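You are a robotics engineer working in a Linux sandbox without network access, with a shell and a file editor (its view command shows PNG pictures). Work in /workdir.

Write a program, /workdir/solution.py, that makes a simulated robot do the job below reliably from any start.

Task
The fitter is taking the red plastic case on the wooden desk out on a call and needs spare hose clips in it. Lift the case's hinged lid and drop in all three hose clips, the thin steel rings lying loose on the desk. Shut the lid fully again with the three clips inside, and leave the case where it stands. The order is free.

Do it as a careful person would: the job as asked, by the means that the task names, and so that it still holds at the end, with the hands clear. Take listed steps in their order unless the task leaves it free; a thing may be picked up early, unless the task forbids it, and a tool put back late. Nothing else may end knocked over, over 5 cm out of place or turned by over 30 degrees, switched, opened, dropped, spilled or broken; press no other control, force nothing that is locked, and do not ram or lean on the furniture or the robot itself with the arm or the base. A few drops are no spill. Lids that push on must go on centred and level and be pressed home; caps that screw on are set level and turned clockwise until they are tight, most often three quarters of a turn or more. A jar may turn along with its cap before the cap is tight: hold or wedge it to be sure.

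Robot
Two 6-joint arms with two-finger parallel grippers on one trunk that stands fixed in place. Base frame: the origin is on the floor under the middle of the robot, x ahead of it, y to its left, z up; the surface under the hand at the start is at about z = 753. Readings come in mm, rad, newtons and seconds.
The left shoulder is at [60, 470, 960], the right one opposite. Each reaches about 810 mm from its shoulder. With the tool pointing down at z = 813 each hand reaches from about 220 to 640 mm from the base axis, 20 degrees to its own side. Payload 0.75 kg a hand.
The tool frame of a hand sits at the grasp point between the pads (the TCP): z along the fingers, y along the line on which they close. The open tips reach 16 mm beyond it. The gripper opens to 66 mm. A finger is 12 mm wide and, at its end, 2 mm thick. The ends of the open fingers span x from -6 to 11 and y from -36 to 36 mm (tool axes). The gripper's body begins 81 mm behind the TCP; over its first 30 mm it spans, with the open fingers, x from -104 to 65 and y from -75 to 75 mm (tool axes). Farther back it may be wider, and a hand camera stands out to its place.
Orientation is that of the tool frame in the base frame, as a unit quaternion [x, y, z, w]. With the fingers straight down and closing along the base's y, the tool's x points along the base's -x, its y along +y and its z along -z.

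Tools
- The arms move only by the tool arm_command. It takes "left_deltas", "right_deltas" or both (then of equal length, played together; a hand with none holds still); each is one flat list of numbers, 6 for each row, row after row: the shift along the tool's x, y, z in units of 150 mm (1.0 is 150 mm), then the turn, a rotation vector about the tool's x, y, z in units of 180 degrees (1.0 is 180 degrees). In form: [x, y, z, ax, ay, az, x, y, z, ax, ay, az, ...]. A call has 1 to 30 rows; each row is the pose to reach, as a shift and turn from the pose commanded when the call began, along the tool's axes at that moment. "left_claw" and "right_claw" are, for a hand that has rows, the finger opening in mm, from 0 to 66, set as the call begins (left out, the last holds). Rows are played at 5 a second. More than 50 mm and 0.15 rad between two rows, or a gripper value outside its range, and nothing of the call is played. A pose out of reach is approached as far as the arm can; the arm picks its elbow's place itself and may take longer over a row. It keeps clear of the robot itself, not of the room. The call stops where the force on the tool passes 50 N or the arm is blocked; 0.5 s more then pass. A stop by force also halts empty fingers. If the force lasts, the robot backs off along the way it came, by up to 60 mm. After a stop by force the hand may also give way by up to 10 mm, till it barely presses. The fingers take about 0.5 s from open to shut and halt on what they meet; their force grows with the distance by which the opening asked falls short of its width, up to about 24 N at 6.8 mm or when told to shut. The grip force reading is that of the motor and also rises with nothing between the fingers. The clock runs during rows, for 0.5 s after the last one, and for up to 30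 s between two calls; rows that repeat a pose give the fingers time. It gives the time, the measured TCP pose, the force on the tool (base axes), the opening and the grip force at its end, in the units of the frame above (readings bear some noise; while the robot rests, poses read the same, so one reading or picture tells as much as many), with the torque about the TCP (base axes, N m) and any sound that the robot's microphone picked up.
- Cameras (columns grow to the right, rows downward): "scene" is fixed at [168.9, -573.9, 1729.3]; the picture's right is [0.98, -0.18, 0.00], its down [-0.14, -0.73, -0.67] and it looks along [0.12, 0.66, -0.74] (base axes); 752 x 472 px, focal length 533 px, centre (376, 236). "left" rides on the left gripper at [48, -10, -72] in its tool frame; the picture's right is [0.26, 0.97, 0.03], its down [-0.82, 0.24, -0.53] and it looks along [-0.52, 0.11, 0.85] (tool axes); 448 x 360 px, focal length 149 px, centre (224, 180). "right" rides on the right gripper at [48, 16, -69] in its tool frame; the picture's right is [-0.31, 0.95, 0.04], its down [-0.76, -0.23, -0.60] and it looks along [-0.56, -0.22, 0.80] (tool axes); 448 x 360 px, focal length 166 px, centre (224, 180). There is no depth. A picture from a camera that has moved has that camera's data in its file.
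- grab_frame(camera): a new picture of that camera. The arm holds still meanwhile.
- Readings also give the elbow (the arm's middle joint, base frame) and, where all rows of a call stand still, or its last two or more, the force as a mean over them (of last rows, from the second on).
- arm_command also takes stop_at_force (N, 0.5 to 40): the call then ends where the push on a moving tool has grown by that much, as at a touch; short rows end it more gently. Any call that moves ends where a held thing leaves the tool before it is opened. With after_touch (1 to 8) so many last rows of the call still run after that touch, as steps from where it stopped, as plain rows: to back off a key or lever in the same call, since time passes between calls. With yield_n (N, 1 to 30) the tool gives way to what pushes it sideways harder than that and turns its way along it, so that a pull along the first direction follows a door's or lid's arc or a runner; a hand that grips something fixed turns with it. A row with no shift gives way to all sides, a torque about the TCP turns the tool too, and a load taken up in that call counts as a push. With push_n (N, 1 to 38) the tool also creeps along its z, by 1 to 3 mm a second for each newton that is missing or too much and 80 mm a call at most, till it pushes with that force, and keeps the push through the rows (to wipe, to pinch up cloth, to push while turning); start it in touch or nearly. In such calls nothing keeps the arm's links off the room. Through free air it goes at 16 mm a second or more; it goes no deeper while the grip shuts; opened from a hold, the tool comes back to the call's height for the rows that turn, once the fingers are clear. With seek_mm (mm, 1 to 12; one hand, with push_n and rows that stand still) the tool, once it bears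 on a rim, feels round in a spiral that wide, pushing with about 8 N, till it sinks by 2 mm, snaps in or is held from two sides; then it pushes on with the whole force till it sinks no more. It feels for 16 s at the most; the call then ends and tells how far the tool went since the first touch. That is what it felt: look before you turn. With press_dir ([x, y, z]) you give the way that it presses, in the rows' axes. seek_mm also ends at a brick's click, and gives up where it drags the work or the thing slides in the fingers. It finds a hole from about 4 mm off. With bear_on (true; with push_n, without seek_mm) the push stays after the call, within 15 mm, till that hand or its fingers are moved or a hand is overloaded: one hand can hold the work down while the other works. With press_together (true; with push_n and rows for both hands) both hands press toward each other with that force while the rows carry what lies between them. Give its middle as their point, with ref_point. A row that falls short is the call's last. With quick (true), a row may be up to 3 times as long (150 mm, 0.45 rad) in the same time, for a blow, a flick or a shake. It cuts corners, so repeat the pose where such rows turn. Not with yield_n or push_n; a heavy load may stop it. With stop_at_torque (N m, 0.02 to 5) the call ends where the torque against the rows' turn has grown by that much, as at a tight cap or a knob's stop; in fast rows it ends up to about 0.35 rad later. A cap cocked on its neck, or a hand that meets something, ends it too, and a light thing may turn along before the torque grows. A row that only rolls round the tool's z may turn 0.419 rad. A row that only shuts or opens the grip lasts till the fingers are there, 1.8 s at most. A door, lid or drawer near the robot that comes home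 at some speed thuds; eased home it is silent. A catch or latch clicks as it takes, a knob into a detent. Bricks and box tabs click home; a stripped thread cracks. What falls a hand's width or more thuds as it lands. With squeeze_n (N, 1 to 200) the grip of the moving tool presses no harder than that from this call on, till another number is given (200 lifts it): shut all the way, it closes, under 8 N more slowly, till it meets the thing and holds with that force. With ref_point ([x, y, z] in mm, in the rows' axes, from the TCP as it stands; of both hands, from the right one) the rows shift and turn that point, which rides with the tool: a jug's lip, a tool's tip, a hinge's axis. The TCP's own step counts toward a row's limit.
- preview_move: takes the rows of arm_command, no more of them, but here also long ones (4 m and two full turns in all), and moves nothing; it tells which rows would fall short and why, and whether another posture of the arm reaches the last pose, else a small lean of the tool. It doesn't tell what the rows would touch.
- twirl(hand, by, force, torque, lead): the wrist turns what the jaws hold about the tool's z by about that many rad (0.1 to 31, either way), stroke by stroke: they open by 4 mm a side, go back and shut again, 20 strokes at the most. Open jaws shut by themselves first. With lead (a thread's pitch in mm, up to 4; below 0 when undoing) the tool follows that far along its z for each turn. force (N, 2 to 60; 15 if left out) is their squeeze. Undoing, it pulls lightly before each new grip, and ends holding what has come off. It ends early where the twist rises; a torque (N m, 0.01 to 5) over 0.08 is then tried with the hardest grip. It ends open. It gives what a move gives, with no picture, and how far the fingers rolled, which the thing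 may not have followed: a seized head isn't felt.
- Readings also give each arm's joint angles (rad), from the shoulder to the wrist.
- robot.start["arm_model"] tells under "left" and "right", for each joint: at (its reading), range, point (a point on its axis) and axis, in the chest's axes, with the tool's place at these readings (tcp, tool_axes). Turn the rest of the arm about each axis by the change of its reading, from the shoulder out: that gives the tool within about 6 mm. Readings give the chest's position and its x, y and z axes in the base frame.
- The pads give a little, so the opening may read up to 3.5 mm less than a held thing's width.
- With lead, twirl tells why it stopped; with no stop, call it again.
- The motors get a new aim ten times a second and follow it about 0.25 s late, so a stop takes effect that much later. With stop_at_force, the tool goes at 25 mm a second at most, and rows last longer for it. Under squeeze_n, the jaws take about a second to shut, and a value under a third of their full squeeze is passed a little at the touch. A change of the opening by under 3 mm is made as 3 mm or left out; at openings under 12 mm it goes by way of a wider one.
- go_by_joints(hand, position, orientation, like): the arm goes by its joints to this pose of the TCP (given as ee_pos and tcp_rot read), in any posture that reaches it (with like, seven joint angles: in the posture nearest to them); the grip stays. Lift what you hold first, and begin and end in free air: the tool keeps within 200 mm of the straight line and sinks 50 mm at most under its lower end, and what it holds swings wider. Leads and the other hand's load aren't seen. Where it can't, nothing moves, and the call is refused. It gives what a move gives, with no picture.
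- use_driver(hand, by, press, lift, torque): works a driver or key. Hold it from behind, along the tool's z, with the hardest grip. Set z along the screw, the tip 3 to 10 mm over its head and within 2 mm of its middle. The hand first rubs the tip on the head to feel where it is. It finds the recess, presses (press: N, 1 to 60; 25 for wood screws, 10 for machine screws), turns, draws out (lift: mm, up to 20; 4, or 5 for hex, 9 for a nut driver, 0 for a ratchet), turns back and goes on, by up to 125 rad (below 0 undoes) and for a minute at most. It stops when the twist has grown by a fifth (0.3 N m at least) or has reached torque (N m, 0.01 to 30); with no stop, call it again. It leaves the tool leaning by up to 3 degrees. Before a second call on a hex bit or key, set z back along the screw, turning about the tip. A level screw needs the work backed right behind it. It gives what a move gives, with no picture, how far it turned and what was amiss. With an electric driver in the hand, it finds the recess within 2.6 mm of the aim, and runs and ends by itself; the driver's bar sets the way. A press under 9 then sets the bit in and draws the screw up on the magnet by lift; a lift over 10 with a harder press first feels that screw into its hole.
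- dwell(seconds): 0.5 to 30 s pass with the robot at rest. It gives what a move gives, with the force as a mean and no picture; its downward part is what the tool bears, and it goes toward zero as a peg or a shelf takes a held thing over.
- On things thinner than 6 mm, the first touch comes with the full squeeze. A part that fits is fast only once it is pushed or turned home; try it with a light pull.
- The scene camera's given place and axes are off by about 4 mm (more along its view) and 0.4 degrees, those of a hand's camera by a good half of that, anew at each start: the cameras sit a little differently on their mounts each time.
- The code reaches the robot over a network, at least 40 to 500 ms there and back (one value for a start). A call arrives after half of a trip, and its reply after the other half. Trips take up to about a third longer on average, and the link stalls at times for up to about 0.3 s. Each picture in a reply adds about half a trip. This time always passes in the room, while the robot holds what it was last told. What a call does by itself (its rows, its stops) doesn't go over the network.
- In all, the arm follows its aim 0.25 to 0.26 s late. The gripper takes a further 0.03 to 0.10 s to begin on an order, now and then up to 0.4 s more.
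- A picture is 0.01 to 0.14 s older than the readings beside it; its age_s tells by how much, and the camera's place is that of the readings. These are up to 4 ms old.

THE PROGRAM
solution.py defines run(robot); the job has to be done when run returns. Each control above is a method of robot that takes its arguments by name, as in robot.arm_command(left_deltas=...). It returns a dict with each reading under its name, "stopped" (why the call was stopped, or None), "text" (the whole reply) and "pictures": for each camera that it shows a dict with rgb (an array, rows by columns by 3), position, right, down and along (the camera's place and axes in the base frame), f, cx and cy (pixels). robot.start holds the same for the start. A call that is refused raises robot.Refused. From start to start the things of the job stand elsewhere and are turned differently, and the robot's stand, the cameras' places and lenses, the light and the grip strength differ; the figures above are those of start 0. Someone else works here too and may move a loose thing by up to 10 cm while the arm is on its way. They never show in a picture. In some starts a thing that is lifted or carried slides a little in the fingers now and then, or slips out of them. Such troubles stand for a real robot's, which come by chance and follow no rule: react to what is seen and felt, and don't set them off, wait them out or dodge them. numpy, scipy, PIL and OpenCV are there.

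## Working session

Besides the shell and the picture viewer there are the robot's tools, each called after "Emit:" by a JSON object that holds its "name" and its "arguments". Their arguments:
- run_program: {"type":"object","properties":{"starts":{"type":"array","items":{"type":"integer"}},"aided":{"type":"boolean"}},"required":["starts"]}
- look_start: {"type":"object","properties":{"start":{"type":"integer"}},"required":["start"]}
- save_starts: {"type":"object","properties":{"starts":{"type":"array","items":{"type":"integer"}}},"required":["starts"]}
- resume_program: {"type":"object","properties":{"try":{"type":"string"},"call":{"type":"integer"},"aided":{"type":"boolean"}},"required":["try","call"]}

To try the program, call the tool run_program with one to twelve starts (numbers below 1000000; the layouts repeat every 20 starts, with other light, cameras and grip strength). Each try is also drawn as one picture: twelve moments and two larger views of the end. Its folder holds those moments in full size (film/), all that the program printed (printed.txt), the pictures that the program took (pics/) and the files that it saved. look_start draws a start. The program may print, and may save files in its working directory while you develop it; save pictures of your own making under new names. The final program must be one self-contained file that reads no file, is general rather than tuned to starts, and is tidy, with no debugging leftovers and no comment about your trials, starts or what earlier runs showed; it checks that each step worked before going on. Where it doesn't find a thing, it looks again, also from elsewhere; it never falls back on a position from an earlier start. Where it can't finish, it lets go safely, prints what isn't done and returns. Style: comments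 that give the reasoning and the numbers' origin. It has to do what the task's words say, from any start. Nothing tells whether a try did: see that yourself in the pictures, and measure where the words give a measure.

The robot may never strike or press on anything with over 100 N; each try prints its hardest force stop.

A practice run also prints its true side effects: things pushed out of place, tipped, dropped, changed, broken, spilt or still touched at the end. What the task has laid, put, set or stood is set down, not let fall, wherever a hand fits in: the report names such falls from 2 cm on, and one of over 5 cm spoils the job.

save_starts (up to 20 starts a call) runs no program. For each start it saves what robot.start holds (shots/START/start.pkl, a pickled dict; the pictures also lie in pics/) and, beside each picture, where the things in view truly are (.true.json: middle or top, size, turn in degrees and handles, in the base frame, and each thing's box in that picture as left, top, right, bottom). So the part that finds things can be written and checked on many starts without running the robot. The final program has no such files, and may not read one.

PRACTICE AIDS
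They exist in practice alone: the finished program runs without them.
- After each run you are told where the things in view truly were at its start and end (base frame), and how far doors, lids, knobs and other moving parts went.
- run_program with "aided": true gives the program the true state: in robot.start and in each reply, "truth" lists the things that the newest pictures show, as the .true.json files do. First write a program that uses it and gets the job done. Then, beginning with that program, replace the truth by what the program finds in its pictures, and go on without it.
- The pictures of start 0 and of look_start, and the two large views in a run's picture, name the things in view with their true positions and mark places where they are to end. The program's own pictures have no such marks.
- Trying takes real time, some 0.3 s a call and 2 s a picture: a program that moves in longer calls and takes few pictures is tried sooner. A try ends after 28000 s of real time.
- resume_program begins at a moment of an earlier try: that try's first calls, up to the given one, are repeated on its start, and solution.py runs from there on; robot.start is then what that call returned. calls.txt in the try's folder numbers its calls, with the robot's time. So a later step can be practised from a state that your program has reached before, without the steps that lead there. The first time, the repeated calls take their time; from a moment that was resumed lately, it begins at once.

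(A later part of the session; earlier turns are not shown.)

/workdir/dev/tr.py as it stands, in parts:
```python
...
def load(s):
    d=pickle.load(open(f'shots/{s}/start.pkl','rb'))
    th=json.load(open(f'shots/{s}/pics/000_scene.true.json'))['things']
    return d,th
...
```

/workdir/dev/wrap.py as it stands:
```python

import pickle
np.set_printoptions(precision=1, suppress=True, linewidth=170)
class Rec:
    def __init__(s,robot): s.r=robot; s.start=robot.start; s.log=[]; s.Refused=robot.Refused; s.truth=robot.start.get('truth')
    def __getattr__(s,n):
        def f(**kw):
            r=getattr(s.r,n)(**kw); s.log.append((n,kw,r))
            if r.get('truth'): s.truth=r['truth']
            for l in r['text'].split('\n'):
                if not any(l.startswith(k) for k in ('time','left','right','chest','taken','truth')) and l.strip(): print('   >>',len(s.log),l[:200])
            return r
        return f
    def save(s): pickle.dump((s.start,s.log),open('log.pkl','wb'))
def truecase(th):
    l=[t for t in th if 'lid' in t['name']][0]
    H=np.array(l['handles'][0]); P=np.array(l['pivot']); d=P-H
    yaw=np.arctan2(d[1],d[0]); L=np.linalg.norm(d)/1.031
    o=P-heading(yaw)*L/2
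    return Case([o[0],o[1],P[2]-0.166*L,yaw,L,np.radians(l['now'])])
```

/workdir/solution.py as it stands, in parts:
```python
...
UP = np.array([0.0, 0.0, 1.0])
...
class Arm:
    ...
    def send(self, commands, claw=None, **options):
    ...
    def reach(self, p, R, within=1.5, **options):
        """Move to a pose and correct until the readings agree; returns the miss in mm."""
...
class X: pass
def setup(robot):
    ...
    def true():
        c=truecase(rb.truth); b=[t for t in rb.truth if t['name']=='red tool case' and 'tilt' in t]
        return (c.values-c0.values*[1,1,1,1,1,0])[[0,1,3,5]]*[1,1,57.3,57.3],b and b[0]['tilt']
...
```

```bash
cd /workdir && for r in 014_start7 014_start21 015_start13 015_start21 015_start9 016_start13 016_start21 016_start9 017_start13 017_start21 017_start9; do echo "== $r"; cut -c1-170 runs/$r/printed.txt | head -24; done; cat dev/e10.py dev/e11.py dev/e12.py | grep -v "^def fork_pose\|^    psi" | tail -60
```

```text
== 014_start7
A up [-4.4  7.6 11.5]
far sh 0.95 ang -0.1 tip [ 41.9 -86.7  59.5] FB [4.1, 1.1, 7.2] FA [9.3, -8.1, -30.7] true [ 0.9  0.5 -0.2  0.2] 1
near sh 0.97 ang 0.2 tip [ 35.9 -26.9  21.5] FB [-8.9, -7.8, 6.7] FA [9.2, -8.7, -30.5] true [ 0.4  0.5 -0.1  0.2] 1
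start sh 0.97 ang 0.2 tip [36.5 -6.4  8.8] FB [8.9, 7.1, -13.2] FA [8.8, -8.1, -31.8] true [ 0.4  0.5 -0.1  0.2] 1
k1 sh 0.96 ang 0.2 tip [36.6 -6.   8.3] FB [1.3, -1.7, -5.6] FA [9.6, -7.6, -30.5] true [ 0.4  0.5 -0.1  0.2] 1
k2 sh 0.97 ang 0.2 tip [35.7 -4.3  8.7] FB [-5.4, -4.8, -1.8] FA [8.7, -7.8, -31.7] true [ 0.4  0.5 -0.1  0.2] 1
k3 sh 0.96 ang 0.2 tip [36.3 -2.7 10.1] FB [-7.9, -9.9, 2.8] FA [8.2, -7.1, -31.5] true [ 0.4  0.5 -0.1  0.3] 1
k4 sh 0.97 ang 0.2 tip [36.5 -2.4  9.4] FB [-12.0, -16.2, 7.1] FA [8.0, -6.1, -29.1] true [ 0.4  1.  -0.3  0.3] 1
k5 sh 0.98 ang 0.2 tip [37.1 -1.8 10.2] FB [-12.3, -16.3, 7.4] FA [6.4, -3.7, -28.7] true [ 0.9  2.4 -0.8  0.3] 1
k6 sh 0.97 ang 0.2 tip [38.3 -2.5  9.8] FB [-12.4, -17.3, 9.8] FA [6.6, -2.6, -29.6] true [ 1.9  3.9 -1.2  0.3] 1
k7 sh 0.97 ang 0.2 tip [39.5 -2.4  8.9] FB [-11.1, -18.8, 11.0] FA [7.0, -1.3, -27.1] true [ 1.9  4.9 -1.2  0.3] 0
k8 sh 0.96 ang 0.2 tip [40.3 -2.5  7.7] FB [-11.9, -19.6, 10.6] FA [7.1, -1.4, -27.3] true [ 3.9  6.8 -1.8  0.2] 0
d1 sh 0.89 ang 2.8 tip [38.2  1.8  1.5] FB [-8.3, -8.3, 9.4] FA [3.5, -0.5, -17.7] true [ 3.   5.9 -1.5  2.9] 0
d2 sh 0.90 ang 2.9 tip [38.6  1.6 -1.3] FB [-12.1, -14.3, 16.4] FA [-0.9, 3.3, -12.5] true [ 3.   5.9 -1.5  2.9] 0
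d3 sh 0.95 ang 2.6 tip [38.6  3.   0.7] FB [-12.3, -16.5, 20.1] FA [-1.1, 2.8, -12.5] true [ 4.   7.3 -1.7  3. ] 0
u1 sh 0.98 ang 3.3 tip [38.4  3.7  0.7] FB [-11.1, -14.3, 20.6] FA [2.1, -1.6, -19.9] true [ 3.8  7.8 -1.8  3.7] 0
u2 sh 0.94 ang 3.1 tip [38.4  6.   0.2] FB [-11.5, -12.9, 19.2] FA [5.7, -5.2, -24.6] true [ 4.2  7.8 -1.8  4.1] 0
== 014_start21
A up [-4.9 -5.5 13.9]
far sh 0.96 ang 0.1 tip [ 36.5 -88.4  55.2] FB [-10.1, 3.9, 5.9] FA [7.1, 6.8, -25.7] true [-1.  -1.   0.3  0.1] 0
near sh 0.95 ang -0.0 tip [ 33.5 -26.   19.6] FB [-9.7, 6.9, 7.0] FA [7.2, 8.5, -26.1] true [-1.  -1.   0.3  0.1] 0
start sh 0.72 ang 1.1 tip [ 35.5 -14.3   7. ] FB [7.5, -4.4, -12.0] FA [6.5, 7.4, -25.7] true [-1.  -1.   0.3  0.1] 0
k1 sh 0.84 ang 1.2 tip [ 36.3 -14.4   3.7] FB [-0.5, 2.0, -7.4] FA [7.2, 6.4, -25.2] true [-1.  -1.   0.3  0.1] 0
k2 sh 0.83 ang 1.4 tip [ 36.4 -13.    5.1] FB [-3.2, 3.2, -4.3] FA [5.7, 7.1, -25.1] true [-1.  -1.   0.3  0.1] 0
k3 sh 0.84 ang 1.4 tip [ 36.6 -12.6   5.6] FB [-8.8, 10.6, 0.7] FA [7.6, 6.1, -24.7] true [-1.  -1.   0.3  0.1] 0
k4 sh 0.83 ang 1.6 tip [ 37.1 -14.2   7.2] FB [-13.2, 15.3, 3.9] FA [6.4, 4.8, -24.7] true [-0.5 -1.5  0.5  0.1] 0
k5 sh 0.80 ang 1.8 tip [ 38.2 -14.6   7.9] FB [-14.0, 16.8, 7.0] FA [6.6, 4.3, -24.1] true [-0.5 -2.4  0.8  0.1] 0
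k6 sh 0.80 ang 1.7 tip [ 38.1 -14.4   7.6] FB [-13.7, 16.1, 7.5] FA [6.3, 2.8, -24.3] true [ 0.5 -3.9  0.9  0. ] 0
k7 sh 0.79 ang 1.7 tip [ 39.  -14.1   6.8] FB [-15.8, 17.3, 9.6] FA [7.9, 3.2, -22.3] true [ 1.5 -6.4  1.4  0. ] 0
k8 sh 0.79 ang 1.6 tip [ 39.2 -13.2   6.1] FB [-14.5, 17.5, 9.7] FA [8.0, 3.2, -22.0] true [ 2.  -7.8  1.9  0. ] 0
d1 sh 0.77 ang 1.3 tip [ 41.8 -11.2   1.4] FB [-11.1, 14.6, 11.4] FA [6.9, 3.3, -22.0] true [ 2.5 -8.8  1.8  0. ] 0
d2 sh 0.85 ang 0.9 tip [43.2 -8.2 -2.1] FB [-10.8, 13.3, 12.3] FA [7.2, 1.9, -22.0] true [ 2.5 -9.3  2.   0. ] 0
d3 sh 0.87 ang 0.7 tip [43.4 -6.4 -5. ] FB [-13.1, 16.0, 15.1] FA [7.3, 2.9, -21.0] true [ 2.5 -9.3  2.   0. ] 0
u1 sh 0.88 ang 0.5 tip [43.1 -4.7 -8. ] FB [-7.8, 9.2, 9.5] FA [11.4, 8.1, -31.7] true [  2.5 -10.3   2.3   0.1] 0
u2 sh 0.88 ang 0.4 tip [42.1 -4.9 -7.9] FB [-8.9, 7.3, 7.3] FA [13.0, 8.6, -40.7] true [  1.5 -10.8   2.5   0.1] 0
== 015_start13
start sh 0.71 tip [  5.    6.3 -24.7] o40 FB [-2.  2. -9.] FA [ -4.   2. -11.] true [0. 0. 0. 0.] 0
pinch sh 0.84 tip [  2.   -2.1 -30.8] o0 FB [-1.  2. -9.] FA [ -5.   2. -10.] true [15.5 12.9 -1.1  0. ] 0
lift sh 0.84 tip [  2.1  -2.5 -30.8] o0 FB [ -1.   1. -10.] FA [  6.  -0. -16.] true [15.5 12.9 -1.1  0. ] 0
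up sh 0.88 tip [  2.1  -2.4 -30.8] o0 FB [-0.  2. -9.] FA [  5.  -1. -16.] true [15.5 12.9 -1.1  0. ] 0
up sh 0.88 tip [  2.1  -2.6 -30.8] o0 FB [ 0.  2. -9.] FA [  6.  -1. -17.] true [15.5 12.9 -1.1  0. ] 0
up sh 0.86 tip [  2.1  -2.4 -30.7] o0 FB [-1.  2. -8.] FA [  5.  -4. -16.] true [15.5 12.9 -1.1  0. ] 0
up sh 0.89 tip [  2.   -2.4 -30.7] o0 FB [-1.  2. -9.] FA [  6.  -3. -17.] true [15.5 12.9 -1.1  0. ] 0
up sh 0.84 tip [  2.2  -2.6 -30.6] o0 FB [ 0.  2. -9.] FA [  6.  -4. -15.] true [15.5 12.9 -1.1  0. ] 0
== 015_start21
Traceback (most recent call last):
  File "solution.py", line 514, in run
    B.move([(q-inw*50+UP*70,Q)],claw=40); look(B)
    ~~~~~~^^^^^^^^^^^^^^^^^^^^^^^^^^^^^^
  File "solution.py", line 332, in move
    raise GiveUp(f"the {self.name} arm cannot follow its path")
<run_path>.GiveUp: the left arm cannot follow its path
== 015_start9
Traceback (most recent call last):
  File "solution.py", line 514, in run
    B.move([(q-inw*50+UP*70,Q)],claw=40); look(B)
    ~~~~~~^^^^^^^^^^^^^^^^^^^^^^^^^^^^^^
  File "solution.py", line 332, in move
    raise GiveUp(f"the {self.name} arm cannot follow its path")
<run_path>.GiveUp: the right arm cannot follow its path
== 016_start13
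start sh 0.86 tip [ 28.2  -6.2 -21.3] o0 FB [-2. -0. -9.] FA [  4.  -5. -21.] true [-1.  0.  0.  0.] 0
push sh 0.89 tip [ 35.8  -0.4 -14.6] o0 FB [-4. -9. -3.] FA [ -4.   5. -14.] true [-0.5  2.9 -0.7  0. ] 0
push sh 0.87 tip [39.8  3.  -7.5] o0 FB [ -6. -12.   4.] FA [ -5.   6. -10.] true [ 0.5 10.8 -2.5  0. ] 0
up sh 0.99 tip [39.8  0.6 -6.6] o0 FB [ -8. -12.   4.] FA [  6.   0. -28.] true [ 0.5 10.8 -2.5  0.1] 0
up sh 0.89 tip [ 39.7  -2.3 -13.2] o0 FB [ -8. -11.   4.] FA [  7.  -1. -28.] true [ 1.3 10.8 -2.5  0.1] 2
up sh 0.90 tip [ 39.7  -3.9 -19.4] o0 FB [ -7. -12.   4.] FA [  6.  -0. -28.] true [ 2.5 10.8 -2.5  0.1] 3
up sh 0.78 tip [ 40.   -6.3 -27.8] o0 FB [ -7. -12.   4.] FA [  7.  -1. -28.] true [ 3.5 10.9 -2.5  0.1] 5
up sh 0.70 tip [ 41.3  -8.2 -35.1] o0 FB [ -6. -12.   4.] FA [  7.  -1. -28.] true [ 2.9 10.9 -2.1  0.1] 7
== 016_start21
start sh 1.00 tip [ 32.9  -7.2 -21.5] o0 FB [-1.  2. -8.] FA [  7.   8. -18.] true [0. 0. 0. 0.] 0
push sh 1.00 tip [ 36.7  -1.1 -18.8] o0 FB [-4.  8. -5.] FA [-4. -6. -8.] true [0. 0. 0. 0.] 0
push sh 1.00 tip [ 42.4   1.6 -16.2] o0 FB [-6. 12. -0.] FA [ -5. -10.  -5.] true [-0.5 -4.9  1.2  0. ] 0
up sh 1.00 tip [ 43.    0.  -15.2] o0 FB [-6. 12.  0.] FA [ -0.  -2. -17.] true [-0.5 -4.9  1.2  0. ] 0
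up sh 1.00 tip [ 42.4  -0.2 -14.7] o0 FB [-5. 11. -1.] FA [  8.   7. -30.] true [-0.5 -5.9  1.5  0.1] 0
up sh 0.97 tip [ 41.9  -1.7 -19.6] o0 FB [-6. 10.  1.] FA [  8.   7. -33.] true [ 0.4 -6.8  1.5  0.1] 1
   >> 35 stops so far: 1, the hardest at 50 N
   >> 35 stopped in row 3 (right hand): the force on the tool passed its limit at 50 N (the readings are from after the stop); the commanded pose is now the measured one
Traceback (most recent call last):
  File "solution.py", line 521, in run
    nudge(A,UP*10); look(B,'up')
    ~~~~~^^^^^^^^^
  File "solution.py", line 507, in nudge
    p0,R0=Y.aim; Y.send([(p0+d*(i+1)/n,R0) for i in range(n)])
                 ~~~~~~^^^^^^^^^^^^^^^^^^^^^^^^^^^^^^^^^^^^^^^
  File "solution.py", line 353, in send
    raise GiveUp(f"the {self.name} arm was held up")
<run_path>.GiveUp: the right arm was held up
== 016_start9
start sh 0.67 tip [ 30.6  -6.7 -23.4] o0 FB [  2.   2. -10.] FA [  6.  -5. -23.] true [-0. -0.  0.  0.] 0
push sh 0.74 tip [ 34.5  -1.8 -18.6] o0 FB [-3. -7. -4.] FA [ -2.   8. -12.] true [-0.   0.5 -0.2  0. ] 0
push sh 0.76 tip [ 41.9  -1.3 -14.6] o0 FB [ -4. -13.   0.] FA [ -5.   8. -10.] true [-0.5  3.4 -0.8  0. ] 0
up sh 0.78 tip [ 42.4  -2.7 -13.6] o0 FB [ -4. -12.   0.] FA [  4.  -1. -27.] true [-0.5  3.4 -0.8  0. ] 0
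up sh 0.66 tip [ 42.   -4.2 -20.1] o0 FB [ -3. -13.  -0.] FA [  4.  -4. -27.] true [ 1.3  3.9 -1.   0.1] 1
up sh 0.59 tip [ 41.6  -5.4 -28.5] o0 FB [ -4. -11.  -0.] FA [  6.  -3. -28.] true [ 2.5  4.3 -1.1  0.1] 3
up sh 0.55 tip [ 41.7  -7.1 -36.5] o0 FB [ -3. -10.   0.] FA [  7.  -4. -28.] true [ 3.6  5.3 -1.1  0.1] 5
up sh 0.00 tip [ 41.5  -8.1 -45. ] o0 FB [ -5. -11.   0.] FA [  7.  -4. -27.] true [ 5.5  5.7 -1.2  0.1] 6
== 017_start13
far sh 0.95 a 0.0 tip [ 18.7 -86.3  38.7] FB [-3. -4.  6.] FA [  6.  -3. -28.] true [-1.8  1.5 -0.2  0.1] 2
start sh 0.94 a 0.0 tip [27.1 -5.6 -6.8] FB [-3. -5.  0.] FA [  6.  -2. -28.] true [-1.8  1.5 -0.2  0.1] 2
k1 sh 0.95 a 0.9 tip [26.1 -5.2 -1.7] FB [-4. -7. -1.] FA [  6.  -2. -28.] true [-1.8  1.5 -0.2  0.1] 2
k2 sh 0.94 a 0.0 tip [27.1 -3.  -7.2] FB [-4. -9. -2.] FA [  6.  -2. -27.] true [-2.2  1.5 -0.2  0.1] 2
k3 sh 0.96 a 0.0 tip [29.  -2.7 -6.7] FB [ -6. -11.  -2.] FA [  4.  -1. -25.] true [-2.2  2.  -0.3  0.1] 2
k4 sh 0.94 a 0.0 tip [29.5 -3.3 -6.9] FB [ -4. -10.  -5.] FA [  6.  -0. -22.] true [-2.2  2.  -0.3  0.1] 2
k5 sh 0.94 a 0.0 tip [29.7 -2.8 -7.4] FB [ -3. -11.  -6.] FA [  6.   0. -22.] true [-2.2  2.  -0.3  0.1] 2
k6 sh 0.91 a -0.0 tip [30.4 -3.  -7.4] FB [ -4. -12.  -7.] FA [  5.   1. -22.] true [-2.2  2.5 -0.5  0.1] 2
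k7 sh 0.93 a 0.0 tip [31.5 -2.8 -7. ] FB [ -3. -14.  -7.] FA [  3.   4. -21.] true [-1.7  3.  -0.4  0.1] 2
d1 sh 0.93 a 1.0 tip [34.7 -4.4  3.9] FB [ -8. -17.   6.] FA [  4.   4. -24.] true [-0.7  6.4 -0.9  0.1] 2
d2 sh 0.91 a 0.0 tip [35.6 -1.1  0.8] FB [ -8. -20.  12.] FA [  4.   5. -24.] true [-0.7  9.  -0.4  0.2] 2
d3 sh 0.82 a 0.0 tip [34.9  4.8 -9.5] FB [-6. -9.  7.] FA [  1.   1. -17.] true [-1.9 12.1  1.   2.8] 0
d4 sh 0.91 a 2.4 tip [27.7  6.  -1.9] FB [ -8. -13.  13.] FA [ -2.   3. -11.] true [ 0.1 15.5  0.2  2.8] 0
== 017_start21
far sh 0.95 a 0.0 tip [ 28.1 -90.   50.6] FB [ 4. -1.  6.] FA [  8.   9. -29.] true [-1.5 -1.9  0.6  0.1] 0
start sh 0.95 a -0.0 tip [29.  -4.4 -8. ] FB [-8.  5.  5.] FA [  9.   9. -29.] true [-1.5 -1.9  0.6  0.1] 0
k1 sh 0.96 a 0.6 tip [30.4 -5.8 -3.5] FB [-4.  4.  0.] FA [  9.   9. -29.] true [-1.5 -1.9  0.6  0.1] 0
k2 sh 0.97 a -0.0 tip [30.9 -4.  -7.7] FB [-4.  5. -1.] FA [  8.   7. -30.] true [-1.5 -1.9  0.6  0.1] 0
k3 sh 0.96 a 0.0 tip [32.6 -4.3 -8.1] FB [-7.  8. -1.] FA [  9.   7. -29.] true [-1.5 -1.9  0.6  0.1] 0
k4 sh 0.95 a -0.0 tip [32.3 -3.8 -8.5] FB [-5.  8. -4.] FA [  8.   8. -28.] true [-1.5 -1.9  0.6  0.1] 0
k5 sh 0.95 a -0.0 tip [32.9 -3.9 -9.5] FB [-2.  8. -6.] FA [  7.   7. -29.] true [-1.5 -2.4  0.8  0.1] 0
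k6 sh 0.96 a -0.0 tip [33.8 -4.1 -9.4] FB [-3.  9. -8.] FA [  7.   6. -28.] true [-1.5 -2.4  0.8  0.1] 0
k7 sh 0.96 a 0.0 tip [34.3 -4.4 -9.9] FB [-2. 10. -9.] FA [  6.   5. -28.] true [-1.5 -2.4  0.8  0.1] 0
d1 sh 0.97 a -0.0 tip [38.  -4.  -7.9] FB [-7. 15.  5.] FA [  6.   4. -27.] true [-1.5 -2.9  0.9  0.1] 0
d2 sh 0.97 a -0.0 tip [ 40.5  -4.1 -13.5] FB [-9. 16.  8.] FA [  6.   4. -26.] true [-1.5 -3.4  1.1  0.1] 0
d3 sh 0.98 a 0.0 tip [ 40.6  -4.6 -19.9] FB [-10.  16.  10.] FA [  6.   4. -26.] true [-1.5 -4.9  1.2  0. ] 0
d4 sh 0.98 a 0.0 tip [ 42.9  -4.6 -20.2] FB [-11.  19.  17.] FA [  6.   2. -25.] true [ 0.  -7.3  2.   0. ] 0
d5 sh 0.99 a -0.0 tip [ 43.3  -4.8 -20.5] FB [-14.  20.  24.] FA [  8.   1. -25.] true [ 1.5 -9.8  2.5  0. ] 0
u1 sh 0.99 a 0.0 tip [ 43.4  -4.6 -20.6] FB [-13.  19.  22.] FA [ 10.   4. -35.] true [  1.5 -10.2   2.6   0. ] 0
   >> 52 stops so far: 1, the hardest at 50 N
   >> 52 stopped in row 3 (right hand): the force on the tool passed its limit at 50 N (the readings are from after the stop); the commanded pose is now the measured one
Traceback (most recent call last):
  File "solution.py", line 529, in run
    nudge(A,UP*8); look(B,'u%d'%k)
== 017_start9
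far sh 0.92 a 0.0 tip [ 15.5 -83.6  40.2] FB [1. 1. 7.] FA [  5.  -6. -28.] true [-0.2  2.4 -0.8  0.1] 1
start sh 0.93 a 0.7 tip [26.5 -5.4 -4.6] FB [  2.   1. -10.] FA [  4.  -0. -24.] true [-1.1  5.8 -1.6  0.1] 1
k1 sh 0.94 a 0.0 tip [26.2 -2.4 -7.1] FB [  1.  -1. -10.] FA [  3.  -2. -26.] true [-1.1  5.8 -1.6  0.1] 1
k2 sh 0.95 a 0.7 tip [25.6 -3.6 -2.4] FB [ -0.  -4. -10.] FA [  3.  -0. -25.] true [-1.1  5.8 -1.6  0.1] 1
k3 sh 0.93 a 0.0 tip [27.2 -2.  -6.4] FB [ -0.  -6. -11.] FA [  3.  -1. -25.] true [-0.6  5.8 -1.6  0.1] 1
k4 sh 0.96 a 0.7 tip [29.4 -3.1  0.9] FB [ -1.  -9. -10.] FA [  2.  -2. -24.] true [-0.6  6.3 -1.8  0.1] 1
k5 sh 0.93 a 0.0 tip [31.3 -1.7 -1.5] FB [ -0. -10. -11.] FA [  4.  -0. -24.] true [-0.6  6.8 -1.9  0.1] 1
k6 sh 0.94 a 0.0 tip [31.9 -1.5  0.7] FB [  2.  -7. -11.] FA [  2.   1. -24.] true [-0.6  7.8 -2.2  0.1] 1
k7 sh 0.95 a 0.0 tip [31.5 -0.5  0.5] FB [ -1.  -9. -11.] FA [  3.   0. -25.] true [-0.6  8.3 -2.4  0.1] 1
d1 sh 0.94 a 0.0 tip [31.4 -0.3  0.6] FB [ -4. -10.  -1.] FA [  4.  -0. -22.] true [-0.7 10.7 -2.9  0.1] 1
d2 sh 0.94 a 0.8 tip [31.2 -1.9  5.7] FB [-12. -16.   8.] FA [  3.   1. -20.] true [-0.2 12.2 -3.4  0.1] 2
d3 sh 0.95 a 0.0 tip [31.7  0.4 -0.3] FB [-12. -16.  13.] FA [  3.   2. -20.] true [ 0.9 14.6 -3.8  0.1] 1
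d4 sh 0.95 a 0.0 tip [32.8  2.1 -1.2] FB [-12. -16.  15.] FA [  4.   4. -20.] true [ 1.9 15.1 -4.3  0.2] 1
d5 sh 0.97 a 3.7 tip [35.   5.8 -1.7] FB [-11. -13.  16.] FA [-1.  3. -9.] true [ 1.2 16.1 -4.3  4.3] 0
        for k in range(5):
            nudge(A,UP*10); look(B,'up')
            if S.true()[0][3]>1.5 or S.rd[A.name+'_wrist_force'][2]<-41: break
    finally: S.rb.save()
    R=case.lid_axes@tool_frame(h,tau,h+side*np.pi/2)
    return case.lid(spot)-gap*case.lid_axes[:,2]-R@np.array([0,side*33,16-depth]),R
def room(A,case,pose):
    p,R=pose
    return min(clearance(A,p,R,case,1),base_distance(p+finger_points(66)@R.T,case)+6,lid_distance(p+finger_points(66,[-A.side])@R.T,case)+4)
def tabspot(case,side,inward=0): return [case.TAB_FRONT+(4+inward)/case.length,side*case.TAB_HALF,case.TAB_UNDER]
class X: pass
def setup(robot):
    S=X(); rb=S.rb=Rec(robot); rd=S.rd=dict(robot.start); case=S.case=truecase(rb.truth); c0=case
    arms=[Arm(rb,rd,n) for n in ('left','right')]
    def true():
        c=truecase(rb.truth); b=[t for t in rb.truth if t['name']=='red tool case' and 'tilt' in t]
        return (c.values-c0.values*[1,1,1,1,1,0])[[0,1,3,5]]*[1,1,57.3,57.3],b and b[0]['tilt']
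    out=[]
    for A in arms:
        for psi in range(50,81,5):
            for tau in range(60,86,5):
                g=(rad(psi),rad(tau))
                m=min(room(A,k,fork_pose(k,A.side,g,tabspot(k,A.side),gap)) for k,gap in [(case,10)]+[(case.with_angle(rad(a)),0) for a in (15,)])
                out.append((min(m,12)+.1*tau+0.01*A.side*case.lid([-1,0,0])[1],m,psi,tau,A))
    _,m,psi,tau,A=max(out,key=lambda o:o[0]); g=(rad(psi),rad(tau)); B=[a for a in arms if a is not A][0]
    for Y in arms:
        if abs(Y.p[1])<400: Y.jump(np.array([300,470*Y.side,1158.]),rot_y(np.pi),1)
        Y.err=np.zeros(6)
    def look(Y,tag=None,fit=True):
        v=Y.look()
        x,sh=fit_outline(lambda e:(case,v.moved(e)),Y.err,[10,10,10,.07,.07,.07],(25,14,7,4,2.5))
        if fit: Y.err=x
        w=v.moved(x); tip=(w.tcp+w.tool@TIP-case.base([-.5,Y.side*case.HALF_WIDTH,case.RIM]))@case.axes*[1,-Y.side,1]
        if tag: print(tag,'sh %.2f'%sh,'tip',tip,'o%.0f'%B.opening,'FB',np.round(rd[B.name+'_wrist_force']),'FA',np.round(rd[A.name+'_wrist_force']),'true',*true())
        return tip
    def cmd(Y,pose): return pose[0]-Y.err[:3],turn(-Y.err[3:])@pose[1]
    p,R=fork_pose(case,A.side,g,tabspot(case,A.side),10)
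    A.jump(p-R[:,2]*90+UP*200,R,1)
    A.move([(p-R[:,2]*90+UP*60,R)],claw=66); look(A)
    A.reach(*cmd(A,(p-R[:,2]*40,R)),within=3); look(A)
    A.reach(*cmd(A,(p,R)),step=10,within=3)
    S.A,S.B,S.look,S.cmd,S.true,S.pA=A,B,look,cmd,true,cmd(A,(p,R))
    return S
def nudge(Y,d,n=3):
    p0,R0=Y.aim; Y.send([(p0+d*(i+1)/n,R0) for i in range(n)])
def run(robot):
    S=setup(robot); A,B,look,cmd,case=S.A,S.B,S.look,S.cmd,S.case
    try:
        h=case.yaw-B.side*rad(45); Q=tool_frame(h,rad(50),h); inw=heading(h)
        q=case.base([-.5,B.side*case.HALF_WIDTH,case.RIM])-UP*20+inw*12-Q@np.array([-6,0,16])
        B.jump(q-inw*50+UP*200,Q,1)
        B.move([(q-inw*50+UP*70,Q)],claw=40); look(B)
        B.move([cmd(B,(q-inw*20+UP*15,Q))]); look(B)
        B.reach(*cmd(B,(q,Q)),step=8,within=2); look(B,'start')
        B.grip(0); look(B,'pinch')
        A.move([(S.pA[0]+UP*28,S.pA[1])],step=8); look(B,'lift')
        for k in range(5):
            nudge(A,UP*10); look(B,'up')
            if S.true()[0][3]>1.5 or S.rd[A.name+'_wrist_force'][2]<-41: break
    finally: S.rb.save()
```

```bash
cd /workdir && cat > dev/e14.py <<'EOF'
def run(robot):
    S=setup(robot); A,B,look,cmd,case=S.A,S.B,S.look,S.cmd,S.case
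    def st(tag):
        S.rb.grab_frame(camera='scene')
        print(tag,'dz %.1f'%(A.p[2]-S.pA[0][2]),'FA',np.round(S.rd[A.name+'_wrist_force']),'true',*S.true())
        return S.true()[0][3]>1.5
    try:
        p,R=S.pA
        for name,rows,quick in (('n48',[48,70,70,70],False),('q90',[90,60,60,60],True),('q140',[140,60,60,60],True)):
            A.reach(p-UP*6,R,step=8,within=3)
            st('low')
            p0,R0=A.aim
            try: A.send([(p0+UP*(15+r),R0) if quick else (p0+UP*r,R0) for r in rows],**({'quick':True} if quick else {}))
            except GiveUp as e: print(e)
            if st(name): break
    finally: S.rb.save()
EOF
sed -i 's/for r in rows\]/for r in rows]/; s/UP\*(15+r)/UP*r/' dev/e14.py
cat > dev/mk.sh <<'EOF'
cd /workdir; cat src/*.py dev/wrap.py $(for f in "$@"; do echo dev/$f.py; done) > solution.py
EOF
sh dev/mk.sh pre e14; python -c "import ast;ast.parse(open('/workdir/solution.py').read())"
```

```text
(no output)
```

Emit:
{"name": "run_program", "arguments": {"starts": [21,13,9], "aided": true}}

```text
start 21: the program ran to its end; ended at 27 s after 25 calls; force stops 2, the hardest at 50 N; side effects: tool case was pushed out of place; tool case lid is still touched; picture: runs/018_start21/film.png
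truly, at the start (base frame, mm): tool case lid middle [557.0, -49.0, 827.0], turned to -0.0 degrees (shut 0.0, open 60.0); hose clip middle [356.0, -373.0, 752.0], turned -177.0 degrees; hose clip middle [426.0, 232.0, 752.0], turned -13.0 degrees; hose clip middle [519.0, -263.0, 752.0], turned -112.0 degrees
truly, at the end (base frame, mm): tool case lid middle [547.0, -62.0, 839.0], turned to 0.1 degrees (shut 0.0, open 60.0); hose clip middle [356.0, -373.0, 752.0], turned -177.0 degrees; hose clip middle [426.0, 232.0, 752.0], turned -13.0 degrees; hose clip middle [519.0, -263.0, 752.0], turned -112.0 degrees; threading die middle [433.0, -62.0, 778.0], turned -93.0 degrees; threading die middle [429.0, -131.0, 778.0], turned -93.0 degrees; threading die middle [431.0, 8.0, 778.0], turned -95.0 degrees; red tool case middle [545.0, -62.0, 787.0], turned -91.0 degrees; threading die middle [543.0, -131.0, 771.0], turned -89.0 degrees; threading die middle [656.0, -134.0, 764.0], turned -95.0 degrees
truly, parts that move: tool case lid turns from 0 (shut) to 60 (open) degrees: -0 at the start, -0 to 0.1 on the way, 0.1 at the end
low dz -7.3 FA [-4. -2. -9.] true [0. 0. 0. 0.] 0
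   >> 16 stops so far: 1, the hardest at 50 N
   >> 16 stopped in row 4 (right hand): the force on the tool passed its limit at 50 N (the readings are from after the stop); the commanded pose is now the measured one
the right arm was held up
n48 dz 13.8 FA [3. 2. 2.] true [-3.  -4.4  1.4  0. ] 0
   >> 18 stops so far: 1, the hardest at 50 N
low dz -3.5 FA [-5. -7. 10.] true [-3.  -4.4  1.4  0. ] 0
   >> 20 stops so far: 1, the hardest at 50 N
q90 dz 35.9 FA [  4.   4. -10.] true [-4.6 -6.8  2.1  0.1] 3
   >> 22 stops so far: 1, the hardest at 50 N
low dz -3.3 FA [-6. -6. 10.] true [-8.  -8.2  2.6  0. ] 0
   >> 24 stops so far: 2, the hardest at 50 N
   >> 24 stopped in row 3 (right hand): the force on the tool passed its limit at 50 N (the readings are from after the stop); the commanded pose is now the measured one
the right arm was held up
q140 dz 37.4 FA [ 3.  5. -9.] true [-11.7 -13.2   3.5   0.1] 4

start 13: the program ran to its end; ended at 39 s after 31 calls; force stops 0; side effects: tool case was pushed out of place; tool case lid is still touched; picture: runs/018_start13/film.png
truly, at the start (base frame, mm): tool case lid middle [494.0, 125.0, 821.0], turned to -0.0 degrees (shut 0.0, open 60.0); hose clip middle [462.0, -239.0, 756.0], turned -71.0 degrees; hose clip middle [426.0, 437.0, 756.0], turned 74.0 degrees; hose clip middle [462.0, -136.0, 756.0], turned 177.0 degrees
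truly, at the end (base frame, mm): tool case lid middle [475.0, 131.0, 842.0], turned to 0.1 degrees (shut 0.0, open 60.0); hose clip middle [462.0, -239.0, 756.0], turned -71.0 degrees; hose clip middle [426.0, 437.0, 756.0], turned 74.0 degrees; hose clip middle [462.0, -136.0, 756.0], turned 177.0 degrees; threading die middle [371.0, 134.0, 795.0], turned -95.0 degrees; threading die middle [371.0, 195.0, 796.0], turned -97.0 degrees; red tool case middle [470.0, 131.0, 796.0], turned -92.0 degrees
truly, parts that move: tool case lid turns from 0 (shut) to 60 (open) degrees: -0 at the start, -0 to 0.1 on the way, 0.1 at the end
low dz -5.6 FA [-4.  4. -9.] true [0. 0. 0. 0.] 0
n48 dz 57.4 FA [ 11.  -6. -29.] true [-1.1  1.6 -0.2  0.1] 8
low dz -5.9 FA [ -5.   3. -11.] true [-5.   2.5 -0.5  0. ] 0
q90 dz 60.4 FA [ 3. -3.  2.] true [-6.9  4.1 -0.4  0.1] 9
low dz -8.2 FA [ 2.  2. -9.] true [-12.    5.4  -0.9   0. ] 0
q140 dz 54.4 FA [-4.  4.  4.] true [-23.    6.   -0.4   0.1] 7

start 9: the program ran to its end; ended at 35 s after 30 calls; force stops 0; side effects: tool case was pushed out of place; tool case lid is still touched; picture: runs/018_start9/film.png
truly, at the start (base frame, mm): tool case lid middle [526.0, 107.0, 823.0], turned to -0.0 degrees (shut 0.0, open 60.0); hose clip middle [479.0, -280.0, 750.0], turned 174.0 degrees; hose clip middle [431.0, 450.0, 750.0], turned -16.0 degrees; hose clip middle [541.0, -271.0, 750.0], turned -133.0 degrees
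truly, at the end (base frame, mm): tool case lid middle [527.0, 115.0, 849.0], turned to 0.0 degrees (shut 0.0, open 60.0); hose clip middle [479.0, -280.0, 750.0], turned 174.0 degrees; hose clip middle [431.0, 450.0, 750.0], turned -16.0 degrees; hose clip middle [541.0, -271.0, 750.0], turned -133.0 degrees; red tool case middle [521.0, 114.0, 799.0], turned -85.0 degrees; threading die middle [673.0, 59.0, 760.0], turned -86.0 degrees
truly, parts that move: tool case lid turns from 0 (shut) to 60 (open) degrees: -0 at the start, -0 to 0.1 on the way, 0 at the end
low dz -4.8 FA [-1.  4. -7.] true [0. 0. 0. 0.] 0
n48 dz 52.4 FA [ 10.  -7. -29.] true [ 3.8  2.3 -0.4  0.1] 7
low dz -7.9 FA [ -2.   4. -10.] true [-2.5  3.4 -1.1  0. ] 0
q90 dz 58.0 FA [ 4. -3.  0.] true [-3.7  3.7 -0.9  0.1] 8
low dz -7.3 FA [-9.  4. -8.] true [-11.    4.9  -1.6   0. ] 0
q140 dz 64.2 FA [-3. -0.  3.] true [-3.7  7.1 -2.   0. ] 9
```

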